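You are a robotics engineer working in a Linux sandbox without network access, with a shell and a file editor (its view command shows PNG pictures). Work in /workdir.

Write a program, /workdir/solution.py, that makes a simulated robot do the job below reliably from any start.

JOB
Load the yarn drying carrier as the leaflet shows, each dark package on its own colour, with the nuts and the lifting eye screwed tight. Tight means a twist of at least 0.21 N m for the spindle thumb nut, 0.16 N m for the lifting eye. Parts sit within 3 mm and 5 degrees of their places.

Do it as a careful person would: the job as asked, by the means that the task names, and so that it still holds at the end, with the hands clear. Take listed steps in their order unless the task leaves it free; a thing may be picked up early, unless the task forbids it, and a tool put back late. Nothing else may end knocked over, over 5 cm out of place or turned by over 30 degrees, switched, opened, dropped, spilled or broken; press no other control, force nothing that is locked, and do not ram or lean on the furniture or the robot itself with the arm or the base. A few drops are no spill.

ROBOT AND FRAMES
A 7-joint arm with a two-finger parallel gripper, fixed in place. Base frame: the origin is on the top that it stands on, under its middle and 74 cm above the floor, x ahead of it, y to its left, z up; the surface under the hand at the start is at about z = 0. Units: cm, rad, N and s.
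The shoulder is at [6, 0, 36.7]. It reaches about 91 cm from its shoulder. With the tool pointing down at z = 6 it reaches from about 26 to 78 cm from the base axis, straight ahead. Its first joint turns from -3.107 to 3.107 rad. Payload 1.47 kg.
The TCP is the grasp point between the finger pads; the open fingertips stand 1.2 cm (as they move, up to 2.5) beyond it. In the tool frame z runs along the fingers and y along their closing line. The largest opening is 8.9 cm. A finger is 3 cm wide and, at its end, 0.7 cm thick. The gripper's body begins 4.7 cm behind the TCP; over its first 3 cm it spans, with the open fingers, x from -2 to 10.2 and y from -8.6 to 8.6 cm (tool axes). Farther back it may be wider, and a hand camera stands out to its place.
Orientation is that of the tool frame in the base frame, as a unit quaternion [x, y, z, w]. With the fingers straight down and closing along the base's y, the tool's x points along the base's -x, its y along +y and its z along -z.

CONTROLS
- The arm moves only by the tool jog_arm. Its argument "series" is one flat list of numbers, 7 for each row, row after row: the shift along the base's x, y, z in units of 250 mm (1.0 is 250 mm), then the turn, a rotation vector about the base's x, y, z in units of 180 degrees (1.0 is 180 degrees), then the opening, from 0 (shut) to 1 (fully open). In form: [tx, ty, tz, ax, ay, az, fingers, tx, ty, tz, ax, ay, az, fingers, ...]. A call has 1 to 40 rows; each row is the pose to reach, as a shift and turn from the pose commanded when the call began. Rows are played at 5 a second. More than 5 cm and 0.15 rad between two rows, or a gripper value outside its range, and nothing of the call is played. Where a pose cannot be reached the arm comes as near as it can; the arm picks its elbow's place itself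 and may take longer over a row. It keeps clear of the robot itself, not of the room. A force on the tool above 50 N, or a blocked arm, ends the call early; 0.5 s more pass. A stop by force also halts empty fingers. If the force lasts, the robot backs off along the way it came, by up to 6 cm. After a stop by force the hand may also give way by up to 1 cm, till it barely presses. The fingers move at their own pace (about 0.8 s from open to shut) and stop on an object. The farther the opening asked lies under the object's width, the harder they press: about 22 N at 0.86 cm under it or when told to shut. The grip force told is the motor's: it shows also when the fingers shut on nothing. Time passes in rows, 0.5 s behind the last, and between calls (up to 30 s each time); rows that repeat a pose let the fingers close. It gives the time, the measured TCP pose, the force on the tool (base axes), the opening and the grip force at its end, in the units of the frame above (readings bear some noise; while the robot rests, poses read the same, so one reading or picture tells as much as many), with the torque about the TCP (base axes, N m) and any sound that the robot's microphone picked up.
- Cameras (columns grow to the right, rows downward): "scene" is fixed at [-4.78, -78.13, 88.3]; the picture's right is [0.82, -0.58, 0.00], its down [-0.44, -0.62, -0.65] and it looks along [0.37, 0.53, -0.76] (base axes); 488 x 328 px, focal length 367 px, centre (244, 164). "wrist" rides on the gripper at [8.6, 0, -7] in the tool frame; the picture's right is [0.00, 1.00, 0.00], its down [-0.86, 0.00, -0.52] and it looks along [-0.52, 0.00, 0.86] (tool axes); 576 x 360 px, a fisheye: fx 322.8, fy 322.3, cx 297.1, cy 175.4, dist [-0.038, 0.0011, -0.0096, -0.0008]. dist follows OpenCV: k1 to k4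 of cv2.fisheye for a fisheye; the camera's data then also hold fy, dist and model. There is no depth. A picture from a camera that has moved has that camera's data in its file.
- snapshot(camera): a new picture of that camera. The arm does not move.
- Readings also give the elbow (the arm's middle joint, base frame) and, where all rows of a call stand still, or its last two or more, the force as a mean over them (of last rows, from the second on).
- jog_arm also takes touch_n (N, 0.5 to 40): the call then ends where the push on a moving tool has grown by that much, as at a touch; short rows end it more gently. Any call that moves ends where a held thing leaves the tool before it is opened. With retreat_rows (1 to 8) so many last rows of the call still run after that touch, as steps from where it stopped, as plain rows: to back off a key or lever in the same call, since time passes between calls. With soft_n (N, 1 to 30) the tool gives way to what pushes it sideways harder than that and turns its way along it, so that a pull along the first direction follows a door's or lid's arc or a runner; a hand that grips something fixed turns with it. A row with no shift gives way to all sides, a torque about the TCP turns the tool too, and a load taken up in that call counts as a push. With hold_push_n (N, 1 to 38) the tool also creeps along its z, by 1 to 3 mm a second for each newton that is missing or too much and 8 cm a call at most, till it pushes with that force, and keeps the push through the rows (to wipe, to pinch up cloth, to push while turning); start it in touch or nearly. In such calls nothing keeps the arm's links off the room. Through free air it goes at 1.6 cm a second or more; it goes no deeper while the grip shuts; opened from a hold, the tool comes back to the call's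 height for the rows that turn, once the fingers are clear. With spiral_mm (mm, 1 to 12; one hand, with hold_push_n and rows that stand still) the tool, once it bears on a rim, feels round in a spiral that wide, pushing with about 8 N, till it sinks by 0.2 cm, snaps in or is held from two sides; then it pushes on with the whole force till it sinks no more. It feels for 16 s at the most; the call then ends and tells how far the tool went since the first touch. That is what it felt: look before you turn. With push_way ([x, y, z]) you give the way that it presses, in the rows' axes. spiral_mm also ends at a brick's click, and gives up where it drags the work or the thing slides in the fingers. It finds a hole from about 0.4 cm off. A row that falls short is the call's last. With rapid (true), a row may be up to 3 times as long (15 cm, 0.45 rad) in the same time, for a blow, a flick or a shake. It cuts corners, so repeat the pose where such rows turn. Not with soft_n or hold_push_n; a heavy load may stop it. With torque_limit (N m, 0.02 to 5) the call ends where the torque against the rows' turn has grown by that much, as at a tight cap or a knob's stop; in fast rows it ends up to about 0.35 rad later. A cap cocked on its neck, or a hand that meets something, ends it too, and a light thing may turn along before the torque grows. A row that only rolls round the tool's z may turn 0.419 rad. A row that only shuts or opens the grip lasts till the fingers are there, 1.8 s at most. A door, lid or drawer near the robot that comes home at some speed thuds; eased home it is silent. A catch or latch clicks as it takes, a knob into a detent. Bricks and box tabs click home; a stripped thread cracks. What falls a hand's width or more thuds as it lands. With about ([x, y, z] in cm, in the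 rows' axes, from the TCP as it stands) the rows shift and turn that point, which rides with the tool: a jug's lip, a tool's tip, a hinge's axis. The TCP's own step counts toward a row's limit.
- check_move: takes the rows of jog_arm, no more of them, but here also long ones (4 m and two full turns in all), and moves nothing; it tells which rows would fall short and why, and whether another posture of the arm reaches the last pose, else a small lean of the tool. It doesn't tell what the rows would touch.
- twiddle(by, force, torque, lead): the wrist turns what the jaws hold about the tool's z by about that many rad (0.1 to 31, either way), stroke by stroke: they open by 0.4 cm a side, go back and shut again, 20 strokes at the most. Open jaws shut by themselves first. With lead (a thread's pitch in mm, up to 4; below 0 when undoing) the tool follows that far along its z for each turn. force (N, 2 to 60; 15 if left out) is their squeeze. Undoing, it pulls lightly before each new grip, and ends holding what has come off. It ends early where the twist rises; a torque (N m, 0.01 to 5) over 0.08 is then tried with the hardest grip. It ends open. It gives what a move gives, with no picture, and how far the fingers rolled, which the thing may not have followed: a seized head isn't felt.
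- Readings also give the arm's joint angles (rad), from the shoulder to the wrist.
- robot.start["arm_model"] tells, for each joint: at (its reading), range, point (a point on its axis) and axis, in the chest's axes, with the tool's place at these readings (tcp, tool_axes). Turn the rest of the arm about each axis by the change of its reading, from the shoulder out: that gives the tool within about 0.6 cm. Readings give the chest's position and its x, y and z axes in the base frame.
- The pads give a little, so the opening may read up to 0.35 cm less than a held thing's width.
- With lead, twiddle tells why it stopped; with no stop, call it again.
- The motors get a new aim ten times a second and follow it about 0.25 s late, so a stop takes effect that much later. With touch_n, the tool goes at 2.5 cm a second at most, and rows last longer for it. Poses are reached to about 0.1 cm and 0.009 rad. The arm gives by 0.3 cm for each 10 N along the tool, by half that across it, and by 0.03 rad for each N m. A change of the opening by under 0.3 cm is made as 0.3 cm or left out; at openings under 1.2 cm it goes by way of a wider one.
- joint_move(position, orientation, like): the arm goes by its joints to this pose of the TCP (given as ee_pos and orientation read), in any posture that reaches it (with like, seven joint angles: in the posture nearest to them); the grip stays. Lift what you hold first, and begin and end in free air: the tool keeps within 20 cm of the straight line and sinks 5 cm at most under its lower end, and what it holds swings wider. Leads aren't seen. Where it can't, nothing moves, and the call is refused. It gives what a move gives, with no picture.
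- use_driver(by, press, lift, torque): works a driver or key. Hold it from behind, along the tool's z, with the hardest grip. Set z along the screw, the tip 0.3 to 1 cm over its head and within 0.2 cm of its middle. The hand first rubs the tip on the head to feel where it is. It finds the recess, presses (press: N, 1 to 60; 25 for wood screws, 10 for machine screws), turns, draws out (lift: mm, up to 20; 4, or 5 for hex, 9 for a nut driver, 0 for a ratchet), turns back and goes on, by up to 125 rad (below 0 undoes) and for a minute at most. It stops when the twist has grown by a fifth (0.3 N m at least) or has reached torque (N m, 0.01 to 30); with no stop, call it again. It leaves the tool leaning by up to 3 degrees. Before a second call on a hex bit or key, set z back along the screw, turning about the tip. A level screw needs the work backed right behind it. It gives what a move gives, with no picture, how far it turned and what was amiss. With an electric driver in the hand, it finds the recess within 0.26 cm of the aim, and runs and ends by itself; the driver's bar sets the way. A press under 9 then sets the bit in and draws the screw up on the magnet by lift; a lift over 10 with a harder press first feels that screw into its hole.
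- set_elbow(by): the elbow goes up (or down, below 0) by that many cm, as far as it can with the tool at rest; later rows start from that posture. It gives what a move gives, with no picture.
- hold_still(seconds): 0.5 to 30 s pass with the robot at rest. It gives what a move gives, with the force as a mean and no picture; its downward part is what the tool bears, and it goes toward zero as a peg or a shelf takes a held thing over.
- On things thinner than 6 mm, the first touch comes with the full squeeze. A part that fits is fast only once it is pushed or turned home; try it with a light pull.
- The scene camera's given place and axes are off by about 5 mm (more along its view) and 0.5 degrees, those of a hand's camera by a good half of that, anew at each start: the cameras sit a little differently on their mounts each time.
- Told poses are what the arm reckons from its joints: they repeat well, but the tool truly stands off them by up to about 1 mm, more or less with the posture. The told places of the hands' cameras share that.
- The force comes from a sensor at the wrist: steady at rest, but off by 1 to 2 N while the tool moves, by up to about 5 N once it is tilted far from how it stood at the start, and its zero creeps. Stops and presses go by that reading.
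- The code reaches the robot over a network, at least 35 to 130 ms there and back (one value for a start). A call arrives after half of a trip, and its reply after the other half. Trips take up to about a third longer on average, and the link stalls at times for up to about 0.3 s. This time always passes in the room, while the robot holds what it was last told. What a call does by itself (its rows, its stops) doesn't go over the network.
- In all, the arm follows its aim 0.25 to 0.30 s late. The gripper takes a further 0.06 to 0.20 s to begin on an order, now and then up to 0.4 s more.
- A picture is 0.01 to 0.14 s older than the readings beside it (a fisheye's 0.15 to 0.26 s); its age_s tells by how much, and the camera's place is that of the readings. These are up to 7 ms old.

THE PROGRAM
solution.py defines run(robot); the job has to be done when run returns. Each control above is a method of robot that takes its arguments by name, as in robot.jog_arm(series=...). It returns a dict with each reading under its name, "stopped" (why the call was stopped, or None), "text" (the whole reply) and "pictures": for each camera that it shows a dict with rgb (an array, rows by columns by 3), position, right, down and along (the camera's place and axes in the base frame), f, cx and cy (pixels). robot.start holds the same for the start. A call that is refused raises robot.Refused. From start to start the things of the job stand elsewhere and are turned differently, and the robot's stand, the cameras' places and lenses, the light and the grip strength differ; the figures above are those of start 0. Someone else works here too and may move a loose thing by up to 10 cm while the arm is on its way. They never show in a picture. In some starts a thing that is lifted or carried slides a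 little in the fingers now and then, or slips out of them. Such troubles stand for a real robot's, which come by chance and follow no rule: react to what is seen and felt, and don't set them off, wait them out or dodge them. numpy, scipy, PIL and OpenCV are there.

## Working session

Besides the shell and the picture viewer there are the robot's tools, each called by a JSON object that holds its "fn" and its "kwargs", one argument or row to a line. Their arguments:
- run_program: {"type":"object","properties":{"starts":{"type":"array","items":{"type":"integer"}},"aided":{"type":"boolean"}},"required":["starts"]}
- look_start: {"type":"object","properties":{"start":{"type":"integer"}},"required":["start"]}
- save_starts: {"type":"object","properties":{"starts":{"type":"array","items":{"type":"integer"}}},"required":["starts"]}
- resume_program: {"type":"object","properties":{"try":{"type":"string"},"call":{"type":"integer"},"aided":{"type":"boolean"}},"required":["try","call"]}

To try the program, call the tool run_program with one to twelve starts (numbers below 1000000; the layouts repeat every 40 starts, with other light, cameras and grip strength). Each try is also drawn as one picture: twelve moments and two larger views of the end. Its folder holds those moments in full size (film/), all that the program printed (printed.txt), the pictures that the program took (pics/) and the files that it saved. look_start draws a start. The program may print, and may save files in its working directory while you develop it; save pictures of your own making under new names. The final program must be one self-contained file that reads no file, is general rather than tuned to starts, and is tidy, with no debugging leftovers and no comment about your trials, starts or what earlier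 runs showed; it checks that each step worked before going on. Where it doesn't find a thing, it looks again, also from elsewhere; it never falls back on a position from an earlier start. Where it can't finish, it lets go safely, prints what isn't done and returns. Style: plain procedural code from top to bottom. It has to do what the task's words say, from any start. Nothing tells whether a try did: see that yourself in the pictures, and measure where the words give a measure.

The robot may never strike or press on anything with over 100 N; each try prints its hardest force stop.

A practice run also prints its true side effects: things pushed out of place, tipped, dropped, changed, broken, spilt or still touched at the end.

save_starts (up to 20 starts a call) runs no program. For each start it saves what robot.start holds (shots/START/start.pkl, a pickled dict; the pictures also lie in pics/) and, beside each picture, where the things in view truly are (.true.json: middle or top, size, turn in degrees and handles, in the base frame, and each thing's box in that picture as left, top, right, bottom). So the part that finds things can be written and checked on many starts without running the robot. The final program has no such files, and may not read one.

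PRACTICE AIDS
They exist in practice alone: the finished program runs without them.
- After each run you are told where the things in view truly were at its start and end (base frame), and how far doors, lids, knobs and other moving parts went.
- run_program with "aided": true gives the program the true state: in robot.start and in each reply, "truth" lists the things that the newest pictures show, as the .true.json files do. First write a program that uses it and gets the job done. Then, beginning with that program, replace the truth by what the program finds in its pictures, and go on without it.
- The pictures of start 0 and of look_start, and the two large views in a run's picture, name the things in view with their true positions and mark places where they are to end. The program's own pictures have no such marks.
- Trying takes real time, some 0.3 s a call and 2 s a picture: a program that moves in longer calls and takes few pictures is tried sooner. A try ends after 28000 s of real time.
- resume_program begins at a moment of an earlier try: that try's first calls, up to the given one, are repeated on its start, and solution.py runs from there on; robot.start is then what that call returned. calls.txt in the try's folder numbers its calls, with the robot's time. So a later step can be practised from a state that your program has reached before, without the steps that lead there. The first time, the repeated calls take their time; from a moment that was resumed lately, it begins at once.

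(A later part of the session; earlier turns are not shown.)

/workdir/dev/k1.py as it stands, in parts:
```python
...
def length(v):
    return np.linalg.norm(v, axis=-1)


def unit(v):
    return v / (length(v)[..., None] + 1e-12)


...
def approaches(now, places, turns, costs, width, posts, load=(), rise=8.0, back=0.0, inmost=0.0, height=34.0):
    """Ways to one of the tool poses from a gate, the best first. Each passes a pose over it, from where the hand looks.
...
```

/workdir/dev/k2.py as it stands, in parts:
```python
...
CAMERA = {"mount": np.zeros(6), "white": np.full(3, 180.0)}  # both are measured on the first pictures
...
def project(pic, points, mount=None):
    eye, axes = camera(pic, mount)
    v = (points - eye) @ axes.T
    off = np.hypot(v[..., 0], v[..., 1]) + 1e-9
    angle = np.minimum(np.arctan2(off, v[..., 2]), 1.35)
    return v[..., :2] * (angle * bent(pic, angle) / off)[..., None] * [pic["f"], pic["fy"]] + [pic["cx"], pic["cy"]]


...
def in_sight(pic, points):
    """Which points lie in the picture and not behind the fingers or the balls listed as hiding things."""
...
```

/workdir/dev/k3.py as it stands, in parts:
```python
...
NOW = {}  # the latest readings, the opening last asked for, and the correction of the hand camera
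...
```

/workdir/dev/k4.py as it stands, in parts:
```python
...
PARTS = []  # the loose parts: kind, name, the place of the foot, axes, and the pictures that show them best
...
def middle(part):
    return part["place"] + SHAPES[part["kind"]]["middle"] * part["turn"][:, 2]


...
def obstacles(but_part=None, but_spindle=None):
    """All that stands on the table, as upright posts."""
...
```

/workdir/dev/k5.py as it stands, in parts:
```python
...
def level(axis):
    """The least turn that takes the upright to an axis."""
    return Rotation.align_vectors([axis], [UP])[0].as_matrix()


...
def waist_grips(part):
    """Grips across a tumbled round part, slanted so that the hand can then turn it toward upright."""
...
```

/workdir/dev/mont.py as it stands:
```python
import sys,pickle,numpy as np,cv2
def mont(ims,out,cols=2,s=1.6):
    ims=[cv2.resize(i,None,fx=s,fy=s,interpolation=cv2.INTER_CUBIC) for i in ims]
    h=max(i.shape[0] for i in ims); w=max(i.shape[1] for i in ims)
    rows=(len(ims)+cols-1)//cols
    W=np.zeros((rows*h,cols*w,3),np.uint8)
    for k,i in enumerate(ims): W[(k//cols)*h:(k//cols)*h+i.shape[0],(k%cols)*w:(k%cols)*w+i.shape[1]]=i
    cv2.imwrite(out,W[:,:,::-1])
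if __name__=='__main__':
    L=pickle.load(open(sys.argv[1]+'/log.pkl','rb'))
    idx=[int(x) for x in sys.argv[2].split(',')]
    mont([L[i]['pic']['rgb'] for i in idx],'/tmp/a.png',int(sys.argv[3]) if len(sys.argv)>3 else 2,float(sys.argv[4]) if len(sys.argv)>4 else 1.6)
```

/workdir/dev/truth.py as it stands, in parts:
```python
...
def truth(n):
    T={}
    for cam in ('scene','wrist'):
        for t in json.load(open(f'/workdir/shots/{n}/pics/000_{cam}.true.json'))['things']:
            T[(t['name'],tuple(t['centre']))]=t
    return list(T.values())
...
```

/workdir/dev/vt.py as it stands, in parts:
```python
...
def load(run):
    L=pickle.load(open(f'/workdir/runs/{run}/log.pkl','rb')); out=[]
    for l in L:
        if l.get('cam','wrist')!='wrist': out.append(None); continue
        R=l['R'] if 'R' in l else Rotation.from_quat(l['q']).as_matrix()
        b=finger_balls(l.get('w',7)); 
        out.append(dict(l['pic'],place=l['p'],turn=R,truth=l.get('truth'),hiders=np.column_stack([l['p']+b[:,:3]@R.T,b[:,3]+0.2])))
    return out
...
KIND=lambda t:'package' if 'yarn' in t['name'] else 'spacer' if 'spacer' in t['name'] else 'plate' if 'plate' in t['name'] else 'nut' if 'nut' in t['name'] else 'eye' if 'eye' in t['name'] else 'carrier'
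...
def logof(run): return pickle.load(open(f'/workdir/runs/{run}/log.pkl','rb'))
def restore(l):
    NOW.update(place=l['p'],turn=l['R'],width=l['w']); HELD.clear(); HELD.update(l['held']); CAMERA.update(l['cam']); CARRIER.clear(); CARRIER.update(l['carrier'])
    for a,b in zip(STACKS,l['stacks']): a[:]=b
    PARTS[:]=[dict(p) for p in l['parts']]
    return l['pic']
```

```bash
cd /workdir; cat dev/k1.py
```

```text
# ---------------------------------------------------------------- the arm's shape

SHOULDER = np.array([6.0, 0.0, 36.7])
LIMITS = np.array([[-3.054, 3.054], [-2.025, 2.059], [-3.054, 3.054], [-0.052, 3.159],
                   [-3.054, 3.054], [-1.658, 3.107], [-3.054, 3.054]])
# Balls that fill the links: link, x, y, z, radius.
ARM_BALLS = np.array([
    [0, 0, 0, 0, 6.5], [0, 0, 4, 0, 6.0],
    [1, 0, 8, 0, 5.2], [1, 0, 7.5, 6, 5.2], [1, 0, 4, 11, 5.2], [1, 0, 0, 16, 4.6],
    [2, 0, 0, -7, 4.5], [2, 4, -1.5, -1, 4.8],
    [3, 0, -6.5, 0, 4.5], [3, -4, -6, 4, 4.3], [3, -7.75, -3, 9, 4.2], [3, -7.75, 0, 15, 4.0],
    [4, 0, 0, -14, 3.9], [4, 0, -1.5, -9.5, 3.8], [4, 0, -3, -5, 3.6], [4, 0, -3, 0, 3.8],
    [5, 0, 2, 0, 4.0], [5, -4, 1.5, 0, 4.0], [5, -7.6, 0, 0, 4.2], [5, -7.6, 0, 4.5, 4.0]])
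# Balls that fill the gripper's body and the camera, in the tool frame: x, y, z, radius.
HAND_BALLS = np.array([
    [0, 0, -16.5, 4.0], [0, 1.8, -13, 3.7], [0, -1.8, -13, 3.7], [0, 2.2, -10, 3.3], [0, -2.2, -10, 3.3],
    [0, 0, -7.3, 2.7], [0, 2.8, -7.3, 2.7], [0, -2.8, -7.3, 2.7], [-4.4, 0, -10, 2.3],
    [4.2, 0, -12, 1.3], [6.6, 0, -10.2, 1.2], [9.3, 0, -8.1, 1.9]])
STAND_LOW, STAND_HIGH = np.array([-13.5, -13.5, 6.5]), np.array([13.5, 22.0, 9.7])
# Upright posts: x, y, radius, top.
ROBOT_POSTS = np.array([[0, 0, 11.3, 7], [6, 0, 6.2, 34], [6, 0, 7.6, 12], [-10.5, 15.5, 5.5, 150]])
# A map of the table in cells of 0.5 cm: how far it is to ground that was not seen to be bare, where tall things may stand.
TICKS, TALL = np.arange(-90, 100, 0.5), 30.0
ROOM = np.full((len(TICKS), len(TICKS)), 99.0)


def rz(a):
    c, s, o = np.cos(a), np.sin(a), np.zeros(np.shape(a))
    return np.stack([c, -s, o, s, c, o, o, o, o + 1], -1).reshape(o.shape + (3, 3))


def ry(a):
    c, s, o = np.cos(a), np.sin(a), np.zeros(np.shape(a))
    return np.stack([c, o, s, o, o + 1, o, -s, o, c], -1).reshape(o.shape + (3, 3))


def wrap(a):
    return (a + np.pi) % (2 * np.pi) - np.pi


def length(v):
    return np.linalg.norm(v, axis=-1)


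def unit(v):
    return v / (length(v)[..., None] + 1e-12)


def heading(vector):
    return np.arctan2(vector[..., 1], vector[..., 0])


def placed(balls, place, turn):
    return np.column_stack([place + balls[:, :3] @ turn.T, balls[:, 3]])


def pointing_down(yaw, tilt=0.0):
    """Tool axes with the camera toward yaw; a tilt above 0 raises the camera's side."""
    return rz(yaw + np.pi) @ ry(np.pi + tilt)


def finger_reach(width):
    """How far the fingertips stand beyond the TCP at an opening."""
    return np.sqrt(5.5 ** 2 - (width / 2 - 0.95) ** 2) - 3.04


def frames(q):
    """The axes and origins of the seven links, the TCP and the tool's axes at joint angles q."""
    axes = [rz(q[..., 0])]
    for i in range(1, 7):
        axes.append(axes[-1] @ (ry if i % 2 else rz)(q[..., i]))
    upper = SHOULDER + axes[1] @ [0, 0, 29.3]
    elbow = upper + axes[2] @ [5.25, 0, 0]
    wrist = elbow + axes[3] @ [-7.75, 0, 34.25]
    flange = wrist + axes[5] @ [-7.6, 0, 9.7]
    shoulder = np.broadcast_to(SHOULDER, wrist.shape)
    origins = [shoulder, shoulder, upper, elbow, wrist, wrist, flange]
    return np.stack(axes, -3), np.stack(origins, -2), flange + axes[6] @ [0, 0, 15.0], axes[6] * [-1, -1, 1]


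def postures(places, turns, step=0.2):
    """Joint angles for each of the tool poses, over the last joint's range, and the pose that each belongs to."""
    last = np.arange(-2.9, 2.91, step)
    index, q7 = np.repeat(np.arange(len(places)), len(last)), np.tile(last, len(places))
    link6 = (turns[index] * [-1, -1, 1]) @ rz(-q7)
    wrist = places[index] - 15.0 * turns[index, :, 2] - link6 @ [-7.6, 0, 9.7] - SHOULDER
    a, b = np.hypot(5.25, 29.3), np.hypot(7.75, 34.25)
    bend = (length(wrist) ** 2 - a * a - b * b) / (2 * a * b)
    q4 = np.arccos(np.clip(bend, -1, 1)) + np.arctan2(5.25, 29.3) + np.arctan2(7.75, 34.25)
    in4 = [-7.75, 0, 34.25] + np.einsum("nji,j->ni", ry(q4), [5.25, 0, 29.3])
    in6 = np.einsum("nji,nj->ni", link6, wrist)
    lean = in4[:, 2] / np.hypot(in6[:, 0], in6[:, 2])
    found = []
    for side in (1, -1):
        q6 = side * np.arccos(np.clip(lean, -1, 1)) - np.arctan2(in6[:, 0], in6[:, 2])
        in5 = np.einsum("nij,nj->ni", ry(q6), in6)
        q5 = np.arctan2(in4[:, 1], in4[:, 0]) - np.arctan2(in5[:, 1], in5[:, 0])
        link3 = link6 @ ry(-q6) @ rz(-q5) @ ry(-q4)
        for sign in (1, -1):
            q1 = np.arctan2(sign * link3[:, 1, 2], sign * link3[:, 0, 2])
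            q2 = sign * np.arccos(np.clip(link3[:, 2, 2], -1, 1))
            q3 = np.arctan2(sign * link3[:, 2, 1], -sign * link3[:, 2, 0])
            found.append(np.stack([q1, q2, q3, q4, wrap(q5), wrap(q6), q7], 1))
    q = np.concatenate(found)
    good = np.tile((abs(bend) < 0.985) & (abs(lean) < 1), 4) & (joint_room(q) > 0.05)
    return q[good], np.tile(index, 4)[good]


def joint_room(q):
    return np.minimum(q - LIMITS[:, 0], LIMITS[:, 1] - q).min(-1)


def follow(q, places, turns):
    """The postures that jogging leads to from q over a short way: the joints move as little as they can."""
    for _ in range(3):
        axes, origins, tcp, tool = frames(q)
        hinges = np.stack([axes[:, i, :, 2 - i % 2] for i in range(7)], 1)
        jac = np.concatenate([np.cross(hinges, tcp[:, None] - origins) / 100, hinges], 2)
        miss = np.concatenate([(places - tcp) / 100, np.cross(tool, turns, axis=1).sum(2) / 2], 1)
        gram = jac.transpose(0, 2, 1) @ jac + 1e-5 * np.eye(6)
        q = q + (jac @ np.linalg.solve(gram, miss[..., None]))[..., 0]
    return q


def finger_balls(width):
    tip, half = finger_reach(width), width / 2
    side = [[x, half + 0.3, tip - 0.55, 0.55] for x in (-1.05, 0, 1.05)]
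    side += [[x, half + 0.6, tip - z, 0.95] for x in (-0.75, 0.75) for z in (2.0, 3.5)]
    side += [[0, half + 2.4, tip - 5.0, 1.3], [0, half + 3.7, tip - 6.9, 1.4]]
    return np.concatenate([side, np.array(side) * [1, -1, 1, 1]])


def gap_to(side, over):
    """The distance from an upright thing of a point that far beside it and over it; below 0 inside."""
    return np.hypot(np.maximum(side, 0), np.maximum(over, 0)) + np.minimum(np.maximum(side, over), 0)


def post_gaps(centres, radii, posts):
    """The least gap between balls and upright posts, for each posture."""
    side = np.hypot(centres[..., 0, None] - posts[:, 0], centres[..., 1, None] - posts[:, 1]) - posts[:, 2]
    return (gap_to(side, centres[..., 2, None] - posts[:, 3]).min(2) - radii).min(1)


def ball_gaps(centres, radii, one, other):
    return (length(centres[:, one, None] - centres[:, None, other]) - radii[one, None] - radii[other]).min((1, 2))


def clearances(q, width, posts, load=()):
    """For each posture the gaps that the robot keeps to itself, to the table and the posts on it, and to unknown ground."""
    axes, origins, tcp, tool = frames(q)
    link = ARM_BALLS[:, 0].astype(int)
    hand = np.concatenate([HAND_BALLS, finger_balls(width), np.reshape(load, (-1, 4))])
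    centres = np.concatenate([origins[:, link] + np.einsum("nkij,kj->nki", axes[:, link], ARM_BALLS[:, 1:4]),
                              tcp[:, None] + hand[:, :3] @ tool.transpose(0, 2, 1)], 1)
    radii = np.concatenate([ARM_BALLS[:, 4], hand[:, 3]])
    link = np.concatenate([link, np.full(len(HAND_BALLS), 6), np.full(len(hand) - len(HAND_BALLS), 7)])
    moving = link >= 2
    beside = length(np.maximum(np.maximum(STAND_LOW - centres, centres - STAND_HIGH), 0)) - radii
    own = np.min([beside.min(1), post_gaps(centres[:, moving], radii[moving], ROBOT_POSTS),
                  post_gaps(centres[:, link == 1], radii[link == 1], ROBOT_POSTS[-1:]),
                  ball_gaps(centres, radii, link >= 4, link <= 1),
                  ball_gaps(centres, radii, link >= 6, (link == 2) | (link == 3))], 0)
    floor = (centres[..., 2] - radii)[:, link < 7].min(1) - 1.3
    cells = np.searchsorted(TICKS[:-1], centres[..., :2])
    unknown = (gap_to(ROOM[cells[..., 1], cells[..., 0]], centres[..., 2] - TALL) - radii).min(1)
    return own, np.minimum(floor, post_gaps(centres[:, moving], radii[moving], posts)), unknown


def strain(q, width, posts, load=()):
    """A cost for each posture: 0 with room on all sides, over 100 where it is not to be used."""
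    own, room, unknown = clearances(q, width, posts, load)
    joints = joint_room(q)
    cost = np.maximum(2.5 - own, 0) + 1.5 * np.maximum(2.0 - room, 0) + np.clip(2.0 - unknown, 0, 15) + 6 * np.maximum(0.3 - joints, 0)
    return cost + 100 * ((own < 0.4) | (room < 0.15) | (joints < 0.06))


def sweep(q, places, turns, width, posts, load=()):
    """Jog each posture through rows of poses; gives the last postures and the worst cost on the way."""
    worst = np.zeros(len(q))
    for place, turn in zip(places, turns):
        moved = follow(q, place, turn)
        jerk = abs(moved - q).max(1)
        worst = np.maximum(worst, strain(moved, width, posts, load) + 100 * (jerk > 0.6) + 5 * np.maximum(jerk - 0.3, 0))
        q = moved
    return q, worst


def roll_room(q, way, margin, gap):
    """How far the hand can roll on the spot from each posture, with margins to the joints' ends and to the robot itself.

    way is 1 for clockwise from above and -1 for the other way round."""
    _, _, places, turns = frames(q)
    room, free = 0.0, True
    for angle in np.arange(1, 15) * 0.3:
        q = follow(q, places, rz(-way * angle) @ turns)
        free = free & (joint_room(q) > margin) & (clearances(q, 4.4, ROBOT_POSTS)[0] > gap)
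        room = room + 0.3 * free
    return room


def gate(places, height):
    """Where the way to a place leaves the travelling height: above it, but within easy reach."""
    out = places[..., :2] - SHOULDER[:2]
    spot = SHOULDER[:2] + unit(out) * np.clip(length(out), 25, 58)[..., None]
    return np.concatenate([spot, np.full(spot.shape[:-1] + (1,), float(height))], -1)


def approaches(now, places, turns, costs, width, posts, load=(), rise=8.0, back=0.0, inmost=0.0, height=34.0):
    """Ways to one of the tool poses from a gate, the best first. Each passes a pose over it, from where the hand looks.

    That pose lies higher by rise, back from the camera's side by back, and no nearer to the shoulder than inmost."""
    q, index = postures(places, turns)
    q, index = q[costs[index] < 100], index[costs[index] < 100]
    if not len(q):
        return []
    habit = costs[index] + 0.25 * abs(q - now).max(1) + 0.25 * abs(q[:, 2]) + 0.25 * abs(q[:, 4]) + 2 * (abs(q[:, 4]) > 1.3)
    likely = np.argsort(habit)[:6000]
    q, index, habit = q[likely], index[likely], habit[likely]
    final = strain(q, width, posts)
    order = np.argsort(habit + final)
    order = order[final[order] < 100]
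    order = np.concatenate([order[:60], order[60::max(1, len(order) // 120)]])
    if not len(order):
        return []
    q, index, habit, final = q[order], index[order], habit[order], final[order]
    out = (places[index] - SHOULDER) * [1, 1, 0]
    over = places[index] + rise * UP - back * unit(turns[index, :, 0] * [1, 1, 0]) + unit(out) * np.maximum(inmost - length(out), 0)[:, None]
    top = gate(over, max(height, over[:, 2].max()))
    corners = [places[index], places[index] + 3 * UP, over, top]
    way = [a + s * (b - a) for a, b in zip(corners, corners[1:]) for s in np.linspace(0, 1, int(length(b - a).max() / 3.2) + 2)[1:]]
    high, worst = sweep(q, way, [turns[index]] * len(way), width, posts, load)
    flipped = (high[:, 5] < 0.15) | (abs(high[:, 4]) > 1.6)
    cost = habit + (final + worst) / 2 + 4 * flipped
    return [dict(place=places[index[i]], turn=turns[index[i]], over=over[i], gate=top[i], q=q[i], high=high[i],
                 cost=cost[i], index=index[i]) for i in np.argsort(cost) if worst[i] < 100]
```

```bash
cd /workdir; for s in 7 9 23; do echo "=== $s"; grep -vE "^ *snap|find_carrier|eye_in" runs/030_start$s/trace.txt | cut -c1-220 | head -70; done
```

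```text
=== 7
 > survey  t=1
 < survey  = True
   found [26.68 23.54 -0.  ] missing [] spots [array([ 9., 43.]), array([ 7., 34.]), array([ 8., 52.]), array([ 0., 41.]), array([ 8., 61.]), array([ 30., -29.])] [('spacer', array([39.4,  5.1,  0.5])), ('spacer', array(
 case white yarn package [41.5, 61.8, 3.7] 14
 > take {white [41.41 61.13  0.5 ]} t=119
  way 136 rank 0 cost 0.7 z[ 0.  0. -1.] x[-0.87 -0.5  -0.  ] q[ 0.91  1.27  0.3   0.83 -0.33  1.07 -2.5 ]
    fit recheck ([41.42 61.32  3.4 ], z[-0.  0.  1.], 0.53)
    fit recheck ([41.63 61.37  3.41], z[-0.1  -0.03  0.99], 0.56)
  < recheck { } {white [41.41 61.13  0.5 ]} = True
  #75 jog_arm touch_=5 p [41.48 61.31  5.93] w 7.0 F [0.1, 0.1, -0.2] T [-0.01, 0.02, 0.01] q7 -2.5   
  < reach_down 5.70 0.60 = True
  < shut_on {white [41.42 61.32  0.5 ]} = True
 < take  = True
 > hover 1 12 t=166
  way 142 rank 0 cost 0.3 z[-0.  0. -1.] x[-1.    0.01  0.  ] q[ 0.63 -0.26  0.01  2.82  0.01  0.59 -2.5 ]
  < measure_held { } = True
    held [0.04 0.   5.45] [ 0. -0. -1.] -> [ 0.01 -0.2   5.45] [ 0.  0. -1.]
  < aim { } 1 = [30.35 18.21  0.  ]
 < hover  = True
 > free_hand  t=175
  > put_down  t=176
   way 141 rank 0 cost 0.3 z[-0. -0. -1.] x[-0.97 -0.26  0.  ] q[ 1.5   0.46  0.    2.37 -0.    0.31 -1.9 ]
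   #96 jog_arm touch_=3 p [ 8.94 43.22  5.49] w 5.85 F [-0.2, -0.2, 0.3] T [0.0, 0.0, 0.02] q7 -1.9 STOP row 14: the force on the tool changed by as much   
   #97 jog_arm touch_=3 p [ 8.95 43.21  5.49] w 5.85 F [-0.1, 0.1, 0.4] T [-0.01, 0.0, 0.01] q7 -1.9 STOP row 2: the force on the tool changed by as much a  
  < put_down  = True
 < free_hand  = True
 case spindle thumb nut [32.5, -12.1, 1.4] 180
 > take {nut [ 32.53 -11.81   0.5 ]} t=197
  way 72 rank 0 cost 3.8 z[-0.  0. -1.] x[ 0.97 -0.26 -0.  ] q[-0.39  0.36  0.02  2.82  0.19 -0.04 -0.3 ]
    fit recheck ([ 32.6  -11.72   1.35], z[0. 0. 1.], 0.37)
    fit recheck ([ 32.6  -11.72   1.35], z[0. 0. 1.], 0.37)
  < recheck { } {nut [ 32.53 -11.81   0.5 ]} = False
 < take  = False
 > free_hand  t=205
 < free_hand  = True
 > survey  t=208
 < survey  = True
   found [26.68 23.52 -0.  ] missing ['nut'] spots [array([ 7., 34.]), array([-0., 40.]), array([ 8., 54.]), array([ 0., 50.]), array([ 1., 58.]), array([ 30., -29.])] [('spacer', array([39.4,  5.1,  0.5])), ('spacer', a
 tumbled nut [(array([ 32.47, -12.1 ,   1.68]), array([ 0.04, -0.07, -1.  ]), np.float64(0.8))]
 > take {nut [ 32.44 -12.04   2.53]} t=376
  way 78 rank 0 cost 6.2 z[ 0.42  0.73 -0.54] x[0.27 0.47 0.84] q[-1.76  0.82  0.64  2.48  0.51  0.68 -2.7 ]
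  < recheck { } {nut [ 32.44 -12.04   2.53]} = True
  #203 jog_arm touch_=5 p [ 31.98 -12.94   3.78] w 4.45 F [0.3, -0.1, 0.2] T [0.08, 0.03, 0.07] q7 -2.7 STOP row 8: the force on the tool changed by as much a  
  #204 jog_arm touch_=5 p [ 31.98 -12.94   3.78] w 4.45 F [0.1, -0.5, 0.0] T [0.13, 0.01, 0.08] q7 -2.7 STOP row 2: the force on the tool changed by as much a  
  #207 jog_arm touch_=5 p [ 32.   -12.93   3.75] w 3.64 F [0.1, 0.0, 0.5] T [0.1, 0.02, 0.06] q7 -2.7 STOP row 5: the force on the tool changed by as much a  
  #208 jog_arm touch_=5 p [ 32.   -12.93   3.75] w 3.64 F [0.2, 0.0, 0.2] T [0.09, 0.02, 0.06] q7 -2.7 STOP row 3: the force on the tool changed by as much a  
  < reach_down 3.10 0.60 = True
  < shut_on {nut [ 32.39 -12.05   2.44]} = True
 < take  = True
 > put_down  t=429
  REFUSED joint_move [-1.98 -0.41  0.78  2.47  0.91  1.84 -2.57] [1.09 0.27 0.48 1.73 0.23 1.71 0.58] it found no way there; nothing moved
  way 125 rank 0 cost 2.6 z[-0.34 -0.5  -0.8 ] x[ 0.45  0.66 -0.61] q[1.2  0.83 0.36 1.89 0.07 1.03 0.5 ]
  #219 jog_arm touch_=3 p [ 0.37 40.78  2.82] w 3.13 F [-0.6, -0.2, 0.5] T [0.02, -0.06, 0.02] q7 0.5 STOP row 11: the force on the tool changed by as much   
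  #220 jog_arm touch_=3 p [ 0.38 40.78  2.82] w 3.13 F [-0.5, -0.5, 0.4] T [0.03, -0.05, 0.02] q7 0.5 STOP row 2: the force on the tool changed by as much a  
 < put_down  = True
 > free_hand  t=450
 < free_hand  = True
 > survey  t=452
 < survey  = True
   found [26.69 23.52  0.  ] missing ['nut'] spots [array([ 7., 34.]), array([ 8., 54.]), array([-2., 46.]), array([-1., 56.]), array([ 30., -29.]), array([ 18., -26.])] [('spacer', array([39.4,  5.1,  0.5])), ('spacer',
 tumbled nut [(array([-0.85, 38.53,  1.63]), array([-0.55, -0.83,  0.02]), np.float64(0.7))]
 > take {nut [-0.38 39.24  1.61]} t=622
  way 103 rank 0 cost 10.5 z[ 0.11  0.17 -0.98] x[0.54 0.82 0.2 ] q[ 1.79  0.49 -0.14  2.48 -1.22  0.07  1.9 ]
  < recheck { } {nut [-0.38 39.24  1.61]} = True
  #322 jog_arm touch_=5 p [-1.08 38.05  3.01] w 4.32 F [0.2, -0.2, -0.3] T [0.05, 0.04, 0.01] q7 2.0   
  < reach_down 3.10 0.60 = True
  < shut_on {nut [-0.3  39.25  1.56]} = True
 < take  = True
 > put_down  t=671
  way 135 rank 0 cost 1.2 z[ 0.3  -0.52 -0.8 ] x[-0.4   0.69 -0.61] q[ 1.55  0.65  0.13  2.13 -0.39  1.01 -0.1 ]
=== 9
 > survey  t=1
 < survey  = True
   found [25.44 -7.26 -0.  ] missing ['white'] spots [array([  8., -28.]), array([  8., -37.]), array([  9., -46.]), array([28., 18.]), array([  0., -32.]), array([  0., -42.])] [('yellow', array([33. , 11. ,  0.5])), ('
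 case white yarn package [36.9, 25.1, 3.7] 81
 tumbled white [(array([36.88, 24.9 ,  3.97]), array([-0.98, -0.  ,  0.18]), np.float64(0.66))]
 > take {white [39.73 24.92  3.44]} t=162
  way 0 None
 < take  = False
 > free_hand  t=162
 < free_hand  = True
 > survey  t=194
 < survey  = True
   found [25.45 -7.25 -0.  ] missing ['white'] spots [array([  9., -28.]), array([  8., -37.]), array([  9., -46.]), array([28., 18.]), array([  0., -32.]), array([  0., -42.])] [('yellow', array([33. , 11. ,  0.5])), ('
 tumbled white [(array([36.86, 24.98,  3.87]), array([-0.98, -0.01,  0.18]), np.float64(0.66))]
 > take {white [39.71 25.01  3.35]} t=366
  way 0 None
 < take  = False
 > free_hand  t=366
 < free_hand  = True
 > survey  t=398
 < survey  = True
   found [25.45 -7.25 -0.  ] missing ['white'] spots [array([  8., -28.]), array([  8., -37.]), array([  8., -46.]), array([28., 18.]), array([  0., -32.]), array([  0., -42.])] [('yellow', array([33. , 11. ,  0.5])), ('
 tumbled white [(array([36.8 , 24.89,  3.94]), array([-0.98,  0.01,  0.19]), np.float64(0.66))]
 > take {white [39.64 24.85  3.38]} t=570
  way 0 None
 < take  = False
 > free_hand  t=570
 < free_hand  = True
 > survey  t=601
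  REFUSED joint_move [ 1.66 -0.43 -0.13  2.28  2.32 -0.49 -0.65] [ 1.04 -0.58  0.01  2.55  0.52  1.41 -2.1 ] it found no way there; nothing moved
 < survey  = True
   found [25.45 -7.26 -0.  ] missing ['white'] spots [array([  8., -28.]), array([  8., -37.]), array([  8., -46.]), array([28., 18.]), array([  0., -32.]), array([  0., -42.])] [('yellow', array([33. , 11. ,  0.5])), ('
 tumbled white [(array([36.79, 24.93,  4.02]), array([-0.98,  0.02,  0.17]), np.float64(0.67))]
 > take {white [39.64 24.86  3.52]} t=769
  way 0 None
 < take  = False
 > free_hand  t=769
 < free_hand  = True
 > survey  t=800
 < survey  = True
   found [25.45 -7.25 -0.  ] missing ['white'] spots [array([  8., -28.]), array([  8., -37.]), array([  8., -46.]), array([28., 18.]), array([  0., -32.]), array([  0., -42.])] [('yellow', array([33. , 11. ,  0.5])), ('
=== 23
 > survey  t=1
 < survey  = True
   found [26.    8.16 -0.  ] missing [] spots [array([24., 37.]), array([ 8., 38.]), array([ 6., 46.]), array([ 11., -36.]), array([ 19., -40.]), array([  6., -28.])] [('spacer', array([39.5, -9.9,  0.5])), ('spacer', ar
 case spindle thumb nut [25.3, -3.6, 1.8] 45
 > take {nut [25.63 -4.32  0.5 ]} t=80
  way 48 rank 0 cost 13.2 z[ 0.    0.39 -0.92] x[-0.   -0.92 -0.39] q[-1.99  0.78  0.88  2.85 -1.24  0.44  1.7 ]
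    fit recheck ([25.44 -4.12  1.35], z[-0. -0.  1.], 0.59)
    fit recheck ([25.44 -4.12  1.35], z[-0. -0.  1.], 0.59)
  < recheck { } {nut [25.63 -4.32  0.5 ]} = True
  #51 jog_arm touch_=5 p [25.52 -4.87  3.88] w 4.41 F [0.2, -0.3, 1.2] T [-0.04, 0.04, 0.03] q7 1.8 STOP row 8: the force on the tool changed by as much a  
  #52 jog_arm touch_=5 p [25.52 -4.85  3.88] w 4.41 F [0.0, 0.0, 1.6] T [-0.04, 0.05, 0.04] q7 1.8 STOP row 2: the force on the tool changed by as much a  
  #55 jog_arm touch_=5 p [25.48 -4.87  3.94] w 3.59 F [0.9, -0.1, 0.9] T [-0.05, 0.13, 0.08] q7 1.8 STOP row 3: the force on the tool changed by as much a  
  #56 jog_arm touch_=5 p [25.49 -4.87  3.94] w 3.59 F [0.7, -0.2, 1.1] T [-0.05, 0.11, 0.06] q7 1.8 STOP row 2: the force on the tool changed by as much a  
  < reach_down 3.10 0.60 = True
  < shut_on {nut [25.44 -4.12  0.5 ]} = True
 < take  = True
 > hover 1 12 t=122
  REFUSED joint_move [-1.66  0.98  2.15  2.33 -0.55  1.85  0.59] [-0.06 -0.43  0.16  2.38 -0.    1.57 -0.18] it found no way there; nothing moved
  way 110 rank 0 cost 0.7 z[-0.37 -0.1  -0.92] x[ 0.89  0.24 -0.39] q[-0.05 -0.12  0.2   2.71 -0.03  0.94 -0.1 ]
  < measure_held { } = True
    held [0.7  0.   3.54] [-0.39 -0.   -0.92] -> [0.7  0.14 3.63] [-0.39 -0.   -0.92]
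  < aim { } 1 = [29.07  2.27 -0.  ]
 < hover  = True
 > free_hand  t=141
  > put_down  t=143
   way 113 rank 0 cost 0.8 z[-0.1  -0.37 -0.92] x[ 0.24  0.89 -0.39] q[ 1.5   0.58 -0.    2.17  0.1   0.78  0.1 ]
   #83 jog_arm touch_=3 p [ 7.55 38.35  3.63] w 3.19 F [0.3, -0.1, 1.0] T [0.05, 0.01, -0.02] q7 0.1 STOP row 14: the force on the tool changed by as much   
   #84 jog_arm touch_=3 p [ 7.56 38.33  3.63] w 3.19 F [0.3, -0.5, 0.9] T [0.05, 0.0, -0.01] q7 0.1 STOP row 2: the force on the tool changed by as much a  
  < put_down  = True
 < free_hand  = True
```

```bash
cd /workdir; grep -vE "^ *snap|find_carrier|eye_in" runs/030_start7/trace.txt | cut -c1-260 | tail -n +70; cat runs/030_start7/printed.txt | cut -c1-300 | head -20; ls runs/030_start7 runs/030_start9; cat dev/t15.py; cat dev/truth.py; ls shots | wc -l
```

```text
  way 135 rank 0 cost 1.2 z[ 0.3  -0.52 -0.8 ] x[-0.4   0.69 -0.61] q[ 1.55  0.65  0.13  2.13 -0.39  1.01 -0.1 ]
  #332 jog_arm touch_=3 p [ 6.91 33.61  2.86] w 3.13 F [-0.1, -0.2, 0.3] T [0.09, 0.03, 0.01] q7 -0.1 STOP row 14: the force on the tool changed by as much   
  #333 jog_arm touch_=3 p [ 6.91 33.61  2.85] w 3.13 F [-0.3, -0.5, 0.5] T [0.06, 0.01, 0.03] q7 -0.1 STOP row 2: the force on the tool changed by as much a  
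 < put_down  = True
 > free_hand  t=689
 < free_hand  = True
 > survey  t=692
 < survey  = True
   found [26.67 23.52 -0.  ] missing [] spots [array([-1., 42.]), array([ 9., 53.]), array([ 30., -29.]), array([ 18., -26.]), array([ 40., -32.]), array([ 10., -30.])] [('spacer', array([39.4,  5.1,  0.5])), ('spacer', array([ 39.4, -11.2,   0.5])), ('spacer'
 tumbled nut []
white attempt 0 hover True [30.37 18.21 21.86] [([30.6, 18.6, 22.1], 13)]
not found
stacks [0, 0, 0, 0] t 761 cpu 344
runs/030_start7:
calls.txt
film
film.png
log.pkl
pics
printed.txt
solution.py
trace.txt

runs/030_start9:
calls.txt
film
film.png
log.pkl
pics
printed.txt
solution.py
trace.txt
from vt import *
from PIL import Image
ims=[]
for a in sys.argv[1:]:
    run,i=a.split(':'); L=logof(run); l=L[int(i)]; ims.append(l['pic']['rgb'])
    print(a,l['p'],[ (t['centre'],t.get('tilt')) for t in l['truth'] if 'eye' in t['name']])
while len(ims)%2: ims.append(0*ims[0])
Image.fromarray(np.vstack([np.hstack(ims[i:i+2]) for i in range(0,len(ims),2)])).save('pics/m.png')
import json,pickle,numpy as np
def truth(n):
    T={}
    for cam in ('scene','wrist'):
        for t in json.load(open(f'/workdir/shots/{n}/pics/000_{cam}.true.json'))['things']:
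            T[(t['name'],tuple(t['centre']))]=t
    return list(T.values())
LAY=[n for n in range(40) if n!=5]
39
```

```bash
cd /workdir; python3 - <<'E'
import json,glob,os
for s in sorted(int(x) for x in os.listdir('shots')):
    out=[]
    for f in glob.glob(f'shots/{s}/pics/*scene*.true.json'):
        T=json.load(open(f)); T=T if isinstance(T,list) else T.get('things',T)
        for t in T:
            if t.get('tilt',0)>3: out.append((t['name'][:14],t['centre'],t['tilt']))
    print(s,out)
E
```

```text
0 []
1 []
2 []
3 []
4 []
6 []
7 [('white yarn pac', [41.5, 61.8, 3.7], 14), ('spindle thumb ', [32.5, -12.1, 1.4], 180)]
8 []
9 [('white yarn pac', [36.9, 25.1, 3.7], 81)]
10 []
11 []
12 []
13 []
14 [('lifting eye', [51.4, 21.4, 1.4], 90)]
15 []
16 []
17 []
18 []
19 [('pink yarn pack', [21.0, 49.3, 3.9], 8)]
20 []
21 []
22 []
23 [('spindle thumb ', [25.3, -3.6, 1.8], 45)]
24 []
25 [('red yarn packa', [47.4, 45.5, 3.1], 10)]
26 []
27 []
28 []
29 []
30 []
31 []
32 []
33 []
34 []
35 []
36 [('spindle thumb ', [21.9, -11.5, 1.5], 8)]
37 []
38 []
39 []
```

```bash
cd /workdir; cat > dev/t23.py <<'E'
from vt import *
from PIL import Image
# crops around a point from the nearest pictures of a run
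run=sys.argv[1]; pt=np.array([float(x) for x in sys.argv[2].split(',')]); half=int(sys.argv[3]) if len(sys.argv)>3 else 70
L=logof(run); n=int(sys.argv[4]) if len(sys.argv)>4 else len(L)
CAMERA.update(L[-1]['cam'])
c=[(length(l['pic']['position']-pt),i) for i,l in enumerate(L[:n]) if in_sight(l['pic'],pt[None])[0]]
ims=[]
for d,i in sorted(c)[:6]:
    p=L[i]['pic']; u=project(p,pt); K=200/(half*40/d)
    ims.append(cv2.warpAffine(p['rgb'],np.array([[K,0,200-K*u[0]],[0,K,200-K*u[1]]]),(400,400),flags=cv2.INTER_CUBIC)); print(i,round(d),p['position'].round())
while len(ims)%3: ims.append(0*ims[0])
Image.fromarray(np.vstack([np.hstack(ims[i:i+3]) for i in range(0,len(ims),3)])).save('pics/m.png')
E
python3 dev/t23.py 030_start9 36.9,25.1,3.7 130 22; python3 - <<'E'
import sys; sys.path.insert(0,'/workdir/dev')
from truth import *
for t in truth(9): print(t['name'],t['centre'],t.get('tilt'))
E
```

```text
10 43 [32. 15. 45.]
3 43 [31. 35. 45.]
11 43 [25. 23. 45.]
5 44 [47. 14. 45.]
4 44 [27. 38. 45.]
2 46 [48.  9. 45.]
drying carrier [25.5, -7.1, 9.2] 0
red yarn package [41.7, 16.6, 3.5] 3
pink yarn package [23.0, 25.7, 3.4] 0
package spacer [34.9, -54.2, 0.6] 0
top plate [30.0, -24.8, 1.1] 0
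green yarn package [20.6, 13.1, 3.4] 0
yellow yarn package [33.1, 11.2, 3.4] 0
package spacer [39.5, -33.0, 1.1] 0
top plate [30.0, -33.0, 1.1] 0
blue yarn package [30.0, 29.0, 3.4] 0
white yarn package [36.9, 25.1, 3.7] 81
package spacer [39.5, -41.2, 1.1] 0
top plate [24.4, -55.1, 0.6] 0
spindle thumb nut [23.3, -26.5, 1.4] 0
spindle thumb nut [20.5, -33.0, 1.4] 0
spindle thumb nut [22.5, -41.8, 1.4] 0
```

View /workdir/pics/m.png

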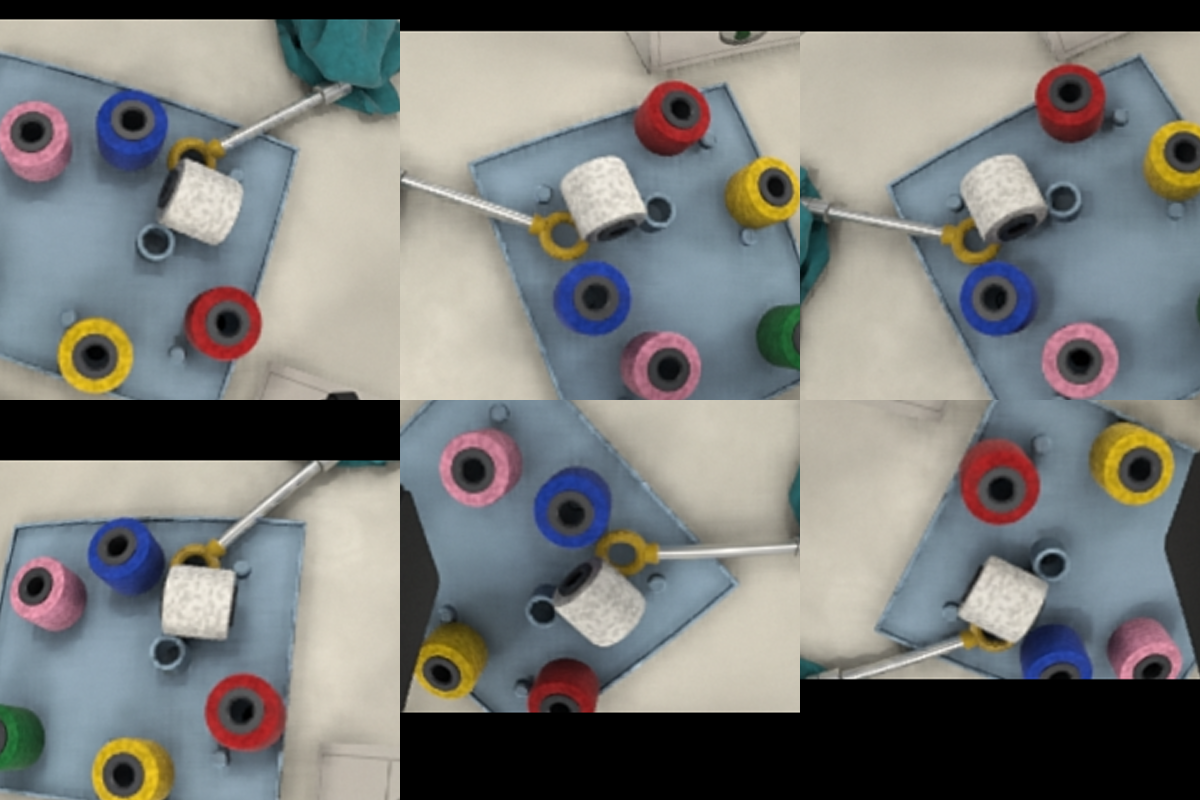

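```bash
cd /workdir; cat > dev/t24.py <<'E'
from vt import *
L=logof('030_start9'); 
i=[k for k,l in enumerate(L) if any(p['name']=='white' for p in l['parts'])]
print(len(L),i[:3])
l=L[25]; restore(l); NOW['q']=np.array([0,0,0,2,0,1,0.])
for p in PARTS: print(p['name'],p['place'],p['turn'][:,2])
ax=unit(np.array([-0.98,0,0.18])); part=dict(kind='package',name='white',place=np.array([39.73,24.92,3.44]),turn=level(ax),pics=[])
PARTS[:]=[p for p in PARTS if p['name']!='white']
for gone in ((),('green','blue','red','yellow'),('green','blue','red','yellow','eye')):
    PARTS[:]=[p for p in PARTS if p['name'] not in gone]
    places,turns,costs=waist_grips(part)
    w=approaches(NOW['q'],places,turns,costs,7.0,obstacles(),[[0,0,2.6,2.85]],rise=8,inmost=22)
    print(gone,len(w),(costs<100).sum(),[(x['cost'].round(1),x['place'],x['turn'][:,2]) for x in w[:3]])
E
python3 dev/t24.py
```

```text
130 [26, 27, 28]
yellow [32.97 11.02  0.5 ] [0. 0. 1.]
spacer [ 39.38 -33.08   0.5 ] [0. 0. 1.]
pink [22.94 25.51  0.5 ] [0. 0. 1.]
spacer [ 39.38 -41.27   0.5 ] [0. 0. 1.]
blue [29.92 28.81  0.5 ] [0. 0. 1.]
red [41.49 16.4   0.5 ] [0. 0. 1.]
plate [ 29.9  -33.08   0.5 ] [0. 0. 1.]
green [20.5  12.89  0.5 ] [0. 0. 1.]
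spacer [ 34.77 -54.28   0.  ] [0. 0. 1.]
plate [ 29.89 -24.88   0.5 ] [0. 0. 1.]
nut [ 23.14 -26.58   0.5 ] [0. 0. 1.]
nut [ 20.41 -33.07   0.5 ] [0. 0. 1.]
nut [ 22.42 -41.89   0.5 ] [0. 0. 1.]
plate [ 24.32 -55.11   0.  ] [0. 0. 1.]
eye [48.81 40.14  4.95] [-0.76 -0.64 -0.12]
() 0 220 []
('green', 'blue', 'red', 'yellow') 0 220 []
('green', 'blue', 'red', 'yellow', 'eye') 112 220 [(np.float64(2.9), array([37.22, 24.92,  4.19]), array([-0.84,  0.  , -0.54])), (np.float64(3.0), array([37.22, 24.92,  4.19]), array([-0.84,  0.  , -0.54])), (np.float64(3.1), array([37.22, 24.92,  4.19]), array([-0.84,  0.  , -0.54]))]
```

```bash
cd /workdir; for s in 19 25 36; do echo "=== $s"; grep -E "case|fit recheck|held \[|touch_=|shut_on|snap" runs/030_start$s/trace.txt | tail -n 13| cut -c1-150; cat runs/030_start$s/printed.txt | head -2; done; grep -E "snap|held|case" runs/030_start7/trace.txt | sed -n 12,20p;  grep -E "snap|held|case" runs/030_start23/trace.txt | sed -n 12,20p
```

```text
=== 19
  snap 10 [35.71 31.17 34.61]
  snap 11 [20.21 40.62 34.53]
 case pink yarn package [21.0, 49.3, 3.9] 8
  snap 12 [20.94 49.64 13.96]
    fit recheck ([20.91 49.64  3.41], z[0. 0. 1.], 0.52)
    fit recheck ([20.71 49.46  3.41], z[0.06 0.07 1.  ], 0.63)
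  #49 jog_arm touch_=5 p [20.82 49.66  5.88] w 6.99 F [-0.1, -0.3, 0.2] T [0.03, -0.01, 0.0] q7 1.3   
  < shut_on {pink [20.91 49.64  0.51]} = True
  snap 13 [32.86  5.89 25.72]
    held [0.09 0.   5.42] [-0. -0. -1.] -> [-0.03  0.15  5.42] [-0. -0. -1.]
   snap 14 [ 8.59 40.06 33.97]
   #70 jog_arm touch_=3 p [ 8.66 40.13  5.12] w 5.96 F [-0.2, 0.1, 0.3] T [0.0, 0.0, 0.0] q7 2.3 STOP row 16: the force on the tool changed by as much
   #71 jog_arm touch_=3 p [ 8.66 40.12  5.12] w 5.96 F [-0.1, 0.0, 0.4] T [-0.01, 0.0, 0.0] q7 2.3 STOP row 2: the force on the tool changed by as muc
pink attempt 0 hover True [30.34  3.34 21.88] [([30.2, 3.2, 22.4], 8)]
stacks [0, 0, 0, 0] t 140 cpu 37
=== 25
  snap 17 [ 60.25 -23.54  34.55]
  snap 18 [ 25.26 -55.82  34.58]
 case red yarn package [47.4, 45.5, 3.1] 10
  snap 19 [47.73 45.29 13.46]
    fit recheck ([47.81 45.35  2.9 ], z[ 0. -0.  1.], 0.49)
    fit recheck ([47.45 45.34  2.92], z[ 0.16 -0.    0.99], 0.79)
  #74 jog_arm touch_=5 p [47.83 45.29  5.44] w 6.99 F [-0.1, 0.1, 0.7] T [-0.01, -0.03, 0.0] q7 -2.3   
  < shut_on {red [47.   45.35  0.05]} = True
  snap 20 [34.   11.88 25.79]
    held [0.   0.   5.48] [ 0. -0. -1.] -> [ 0.08 -0.05  5.28] [-0.  0. -1.]
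   snap 21 [ 8.57 46.05 33.97]
   #94 jog_arm touch_=3 p [ 8.63 46.04  5.28] w 5.62 F [-0.2, -0.1, 0.9] T [-0.01, -0.06, -0.01] q7 -0.9 STOP row 13: the force on the tool changed by
   #95 jog_arm touch_=3 p [ 8.6  46.03  5.28] w 5.62 F [-0.5, -0.1, 1.0] T [-0.03, -0.05, -0.01] q7 -0.9 STOP row 3: the force on the tool changed by 
red attempt 0 hover True [31.03 13.52 21.83] [([31.0, 13.6, 21.8], 1)]
stacks [0, 0, 0, 0] t 197 cpu 64
=== 36
  snap 10 [35.49 45.6  34.54]
  snap 11 [18.81 52.73 34.52]
 case spindle thumb nut [21.9, -11.5, 1.5] 8
  snap 12 [ 23.52 -13.32  11.45]
    fit recheck ([ 22.07 -11.49   1.35], z[-0.  0.  1.], 0.80)
    fit recheck ([ 22.07 -11.49   1.35], z[-0.  0.  1.], 0.80)
  #50 jog_arm touch_=5 p [ 22.3  -12.31   3.42] w 4.42 F [-0.1, -0.3, -0.1] T [0.05, -0.03, 0.0] q7 0.8   
  < shut_on {nut [ 22.07 -11.49   0.5 ]} = True
  snap 13 [28.41 16.55 23.33]
    held [ 0.41 -0.    3.06] [-0.39  0.   -0.92] -> [ 0.16 -0.13  3.06] [-0.39 -0.   -0.92]
   snap 14 [ 8.9 37.  34. ]
   #69 jog_arm touch_=3 p [ 8.87 37.    2.78] w 3.23 F [0.0, 0.0, 0.4] T [0.0, 0.0, 0.01] q7 0.1 STOP row 14: the force on the tool changed by as much
   #70 jog_arm touch_=3 p [ 8.88 37.01  2.78] w 3.23 F [0.4, -0.2, 0.7] T [0.02, 0.04, -0.01] q7 0.1 STOP row 3: the force on the tool changed by as m
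nut attempt 0 hover True [30.31 18.65 19.86] [([30.8, 18.9, 20.0], 7)]
stacks [0, 0, 0, 0] t 144 cpu 40
  snap 11 [22.3  52.57 34.55]
  snap 12 [ 19.14 -57.75  34.56]
  snap 13 [ 57.33 -29.42  34.62]
  snap 14 [62.18 17.97 34.62]
  snap 15 [30.82 53.69 34.51]
  snap 16 [24.92 56.08 34.55]
  snap 17 [60.02 24.06 34.56]
  snap 18 [ 60.15 -23.58  34.57]
  snap 19 [ 25.31 -55.93  34.59]
  snap 11 [20.   39.12 34.54]
 case spindle thumb nut [25.3, -3.6, 1.8] 45
  snap 12 [27.34 -5.54 11.47]
  snap 13 [26.23  1.57 23.86]
  < measure_held { } = True
    held [0.7  0.   3.54] [-0.39 -0.   -0.92] -> [0.7  0.14 3.63] [-0.39 -0.   -0.92]
   snap 14 [ 7.63 38.2  33.96]
```

```bash
cd /workdir; grep -B2 -A0 "measure_held" runs/030_start7/trace.txt | head -3; python3 - <<'E'
import sys; sys.path.insert(0,'/workdir/dev')
from vt import *
from PIL import Image
ims=[]
for run,i in (('030_start7',None),('030_start19',13),('030_start25',20),('030_start36',13),('030_start23',13),('030_start23',12)):
    L=logof(run)
    if i is None: i=[k for k,l in enumerate(L) if l['held']][0]
    im=L[i]['pic']['rgb']; ims.append(cv2.resize(im[20:300,160:440],(420,420),interpolation=cv2.INTER_CUBIC)); print(run,i,L[i]['w'])
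Image.fromarray(np.vstack([np.hstack(ims[i:i+3]) for i in (0,3)])).save('pics/m.png')
E
```

```text
  way 142 rank 0 cost 0.3 z[-0.  0. -1.] x[-1.    0.01  0.  ] q[ 0.63 -0.26  0.01  2.82  0.01  0.59 -2.5 ]
  snap 21 [33.96 18.16 25.79]
  < measure_held { } = True
030_start7 21 5.85
030_start19 13 5.96
030_start25 20 5.62
030_start36 13 3.23
030_start23 13 3.19
030_start23 12 4.41
```

View /workdir/pics/m.png

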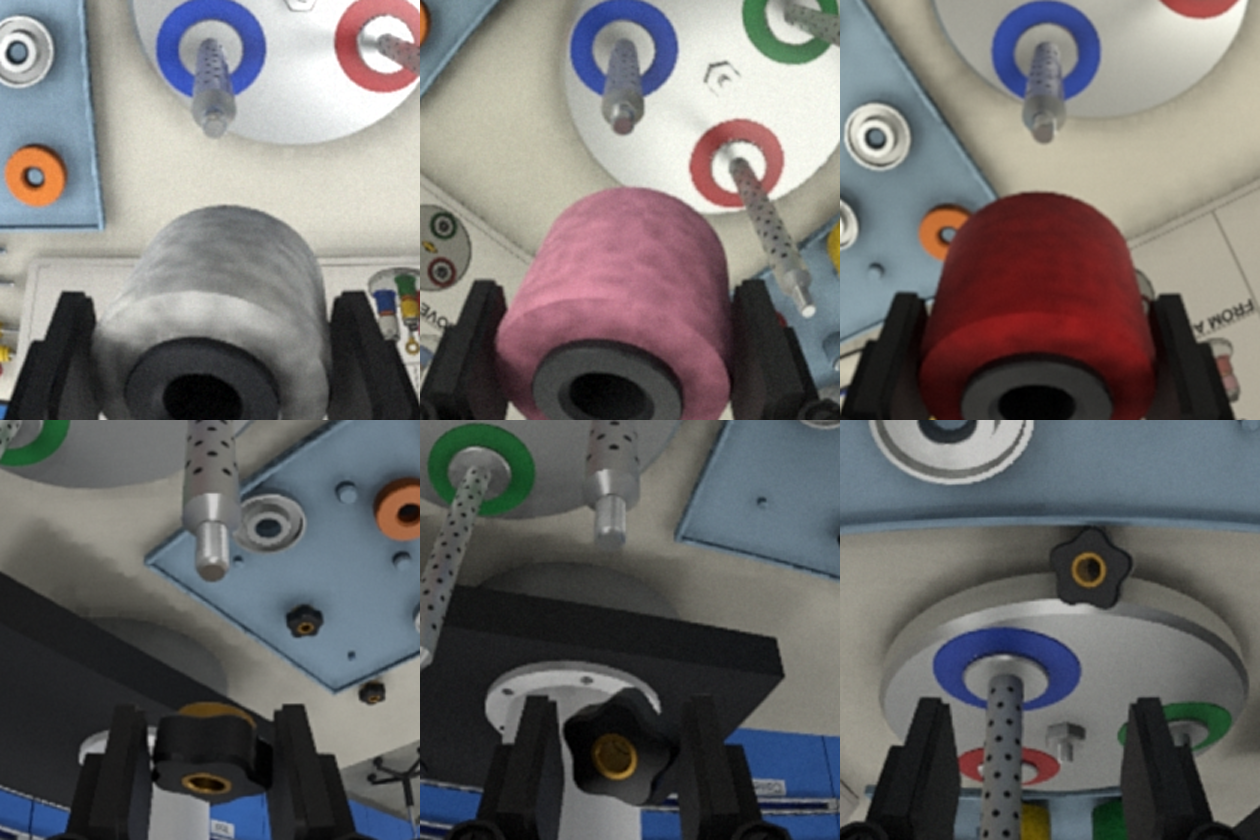

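```bash
cd /workdir; cat dev/t13.py; cat > dev/t25.py <<'E'
from vt import *
import glob
rows=[]
for f in sorted(glob.glob('/workdir/runs/0[123]*/log.pkl')):
    run=f.split('/')[-2]
    if run<'017': continue
    try: L=logof(run)
    except Exception as e: continue
    for i,l in enumerate(L):
        h=l.get('held')
        if not h or h['kind']=='eye' or not l.get('truth'): continue
        c=l['p']+l['R']@middle(h)
        T=[t for t in l['truth'] if KIND(t)==h['kind'] and length(np.array(t['centre'])-c)<2.5]
        if T: rows.append(dict(run=run,i=i,l={k:v for k,v in l.items() if k not in('truth','parts')},t=T[0]))
pickle.dump(rows,open('dev/held3.pkl','wb'))
for kind in ('package','spacer','plate','nut'):
    R=[r for r in rows if r['l']['held']['kind']==kind]
    w=np.array([r['l']['w'] for r in R]); print(kind,len(R),np.percentile(w,[0,2,10,50,90,98,100]))
    print('  tilted',[(r['run'],r['i'],r['l']['w'],r['t']['tilt']) for r in R if r['t']['tilt']>4][:30])
E
python3 dev/t25.py
```

```text
from vt import *
rows=pickle.load(open('dev/held2.pkl','rb')); kind=sys.argv[1]; last=None; E=[]
for a,i,l,t in rows:
    h=l['held']
    if h['kind']!=kind: continue
    first=last!=(a,i-1); last=(a,i)
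    if not first or abs(l['p'][2]-25)>9: continue
    pic=restore(l); m=SHAPES[kind]['middle']
    true=(np.array(t['centre'])-l['p'])@l['R']
    prior=middle(HELD)-true; a0=HELD['turn'][0,2]
    ok=measure_held(from_tool(pic)); post=middle(HELD)-true; E.append((prior,post))
    if abs(prior).max()>float(sys.argv[2]) or abs(post).max()>float(sys.argv[2]) or t['tilt']>2: print(a,i,'w %.2f lean %.2f'%(l['w'],a0),'prior err',prior,'post err',post,'dlean %.2f'%(HELD['turn'][0,2]-a0),'tilt',t['tilt'],ok)
E=np.array(E); print(len(E),'median',np.median(E,0).ravel(),'rms',np.sqrt((E**2).mean(0)).ravel())
package 147 [5.47 5.51 5.52 5.62 5.69 5.85 5.96]
  tilted [('024_start32', 13, 5.52, 5), ('030_start19', 13, 5.96, 8), ('030_start19', 14, 5.96, 7), ('030_start7', 21, 5.85, 13), ('030_start7', 22, 5.85, 13)]
spacer 97 [4.62 4.62 4.63 4.68 4.88 4.88 4.9 ]
  tilted []
plate 86 [5.03 5.03 5.03 5.22 5.28 5.29 5.29]
  tilted [('022_start18', 45, 5.06, 51), ('022_start18', 46, 5.06, 38), ('022_start18', 51, 5.28, 11), ('022_start18', 53, 5.06, 53), ('022_start18', 54, 5.06, 39)]
nut 81 [2.95 2.96 3.   3.08 3.13 3.21 3.23]
  tilted [('019_start15', 26, 3.0, 6), ('022_start13', 71, 3.12, 5), ('022_start21', 50, 3.08, 9), ('030_start23', 13, 3.19, 45), ('030_start23', 14, 3.19, 46), ('030_start36', 13, 3.23, 7), ('030_start36', 14, 3.23, 8), ('030_start7', 51, 3.13, 86), ('030_start7', 79, 3.13, 42)]
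```

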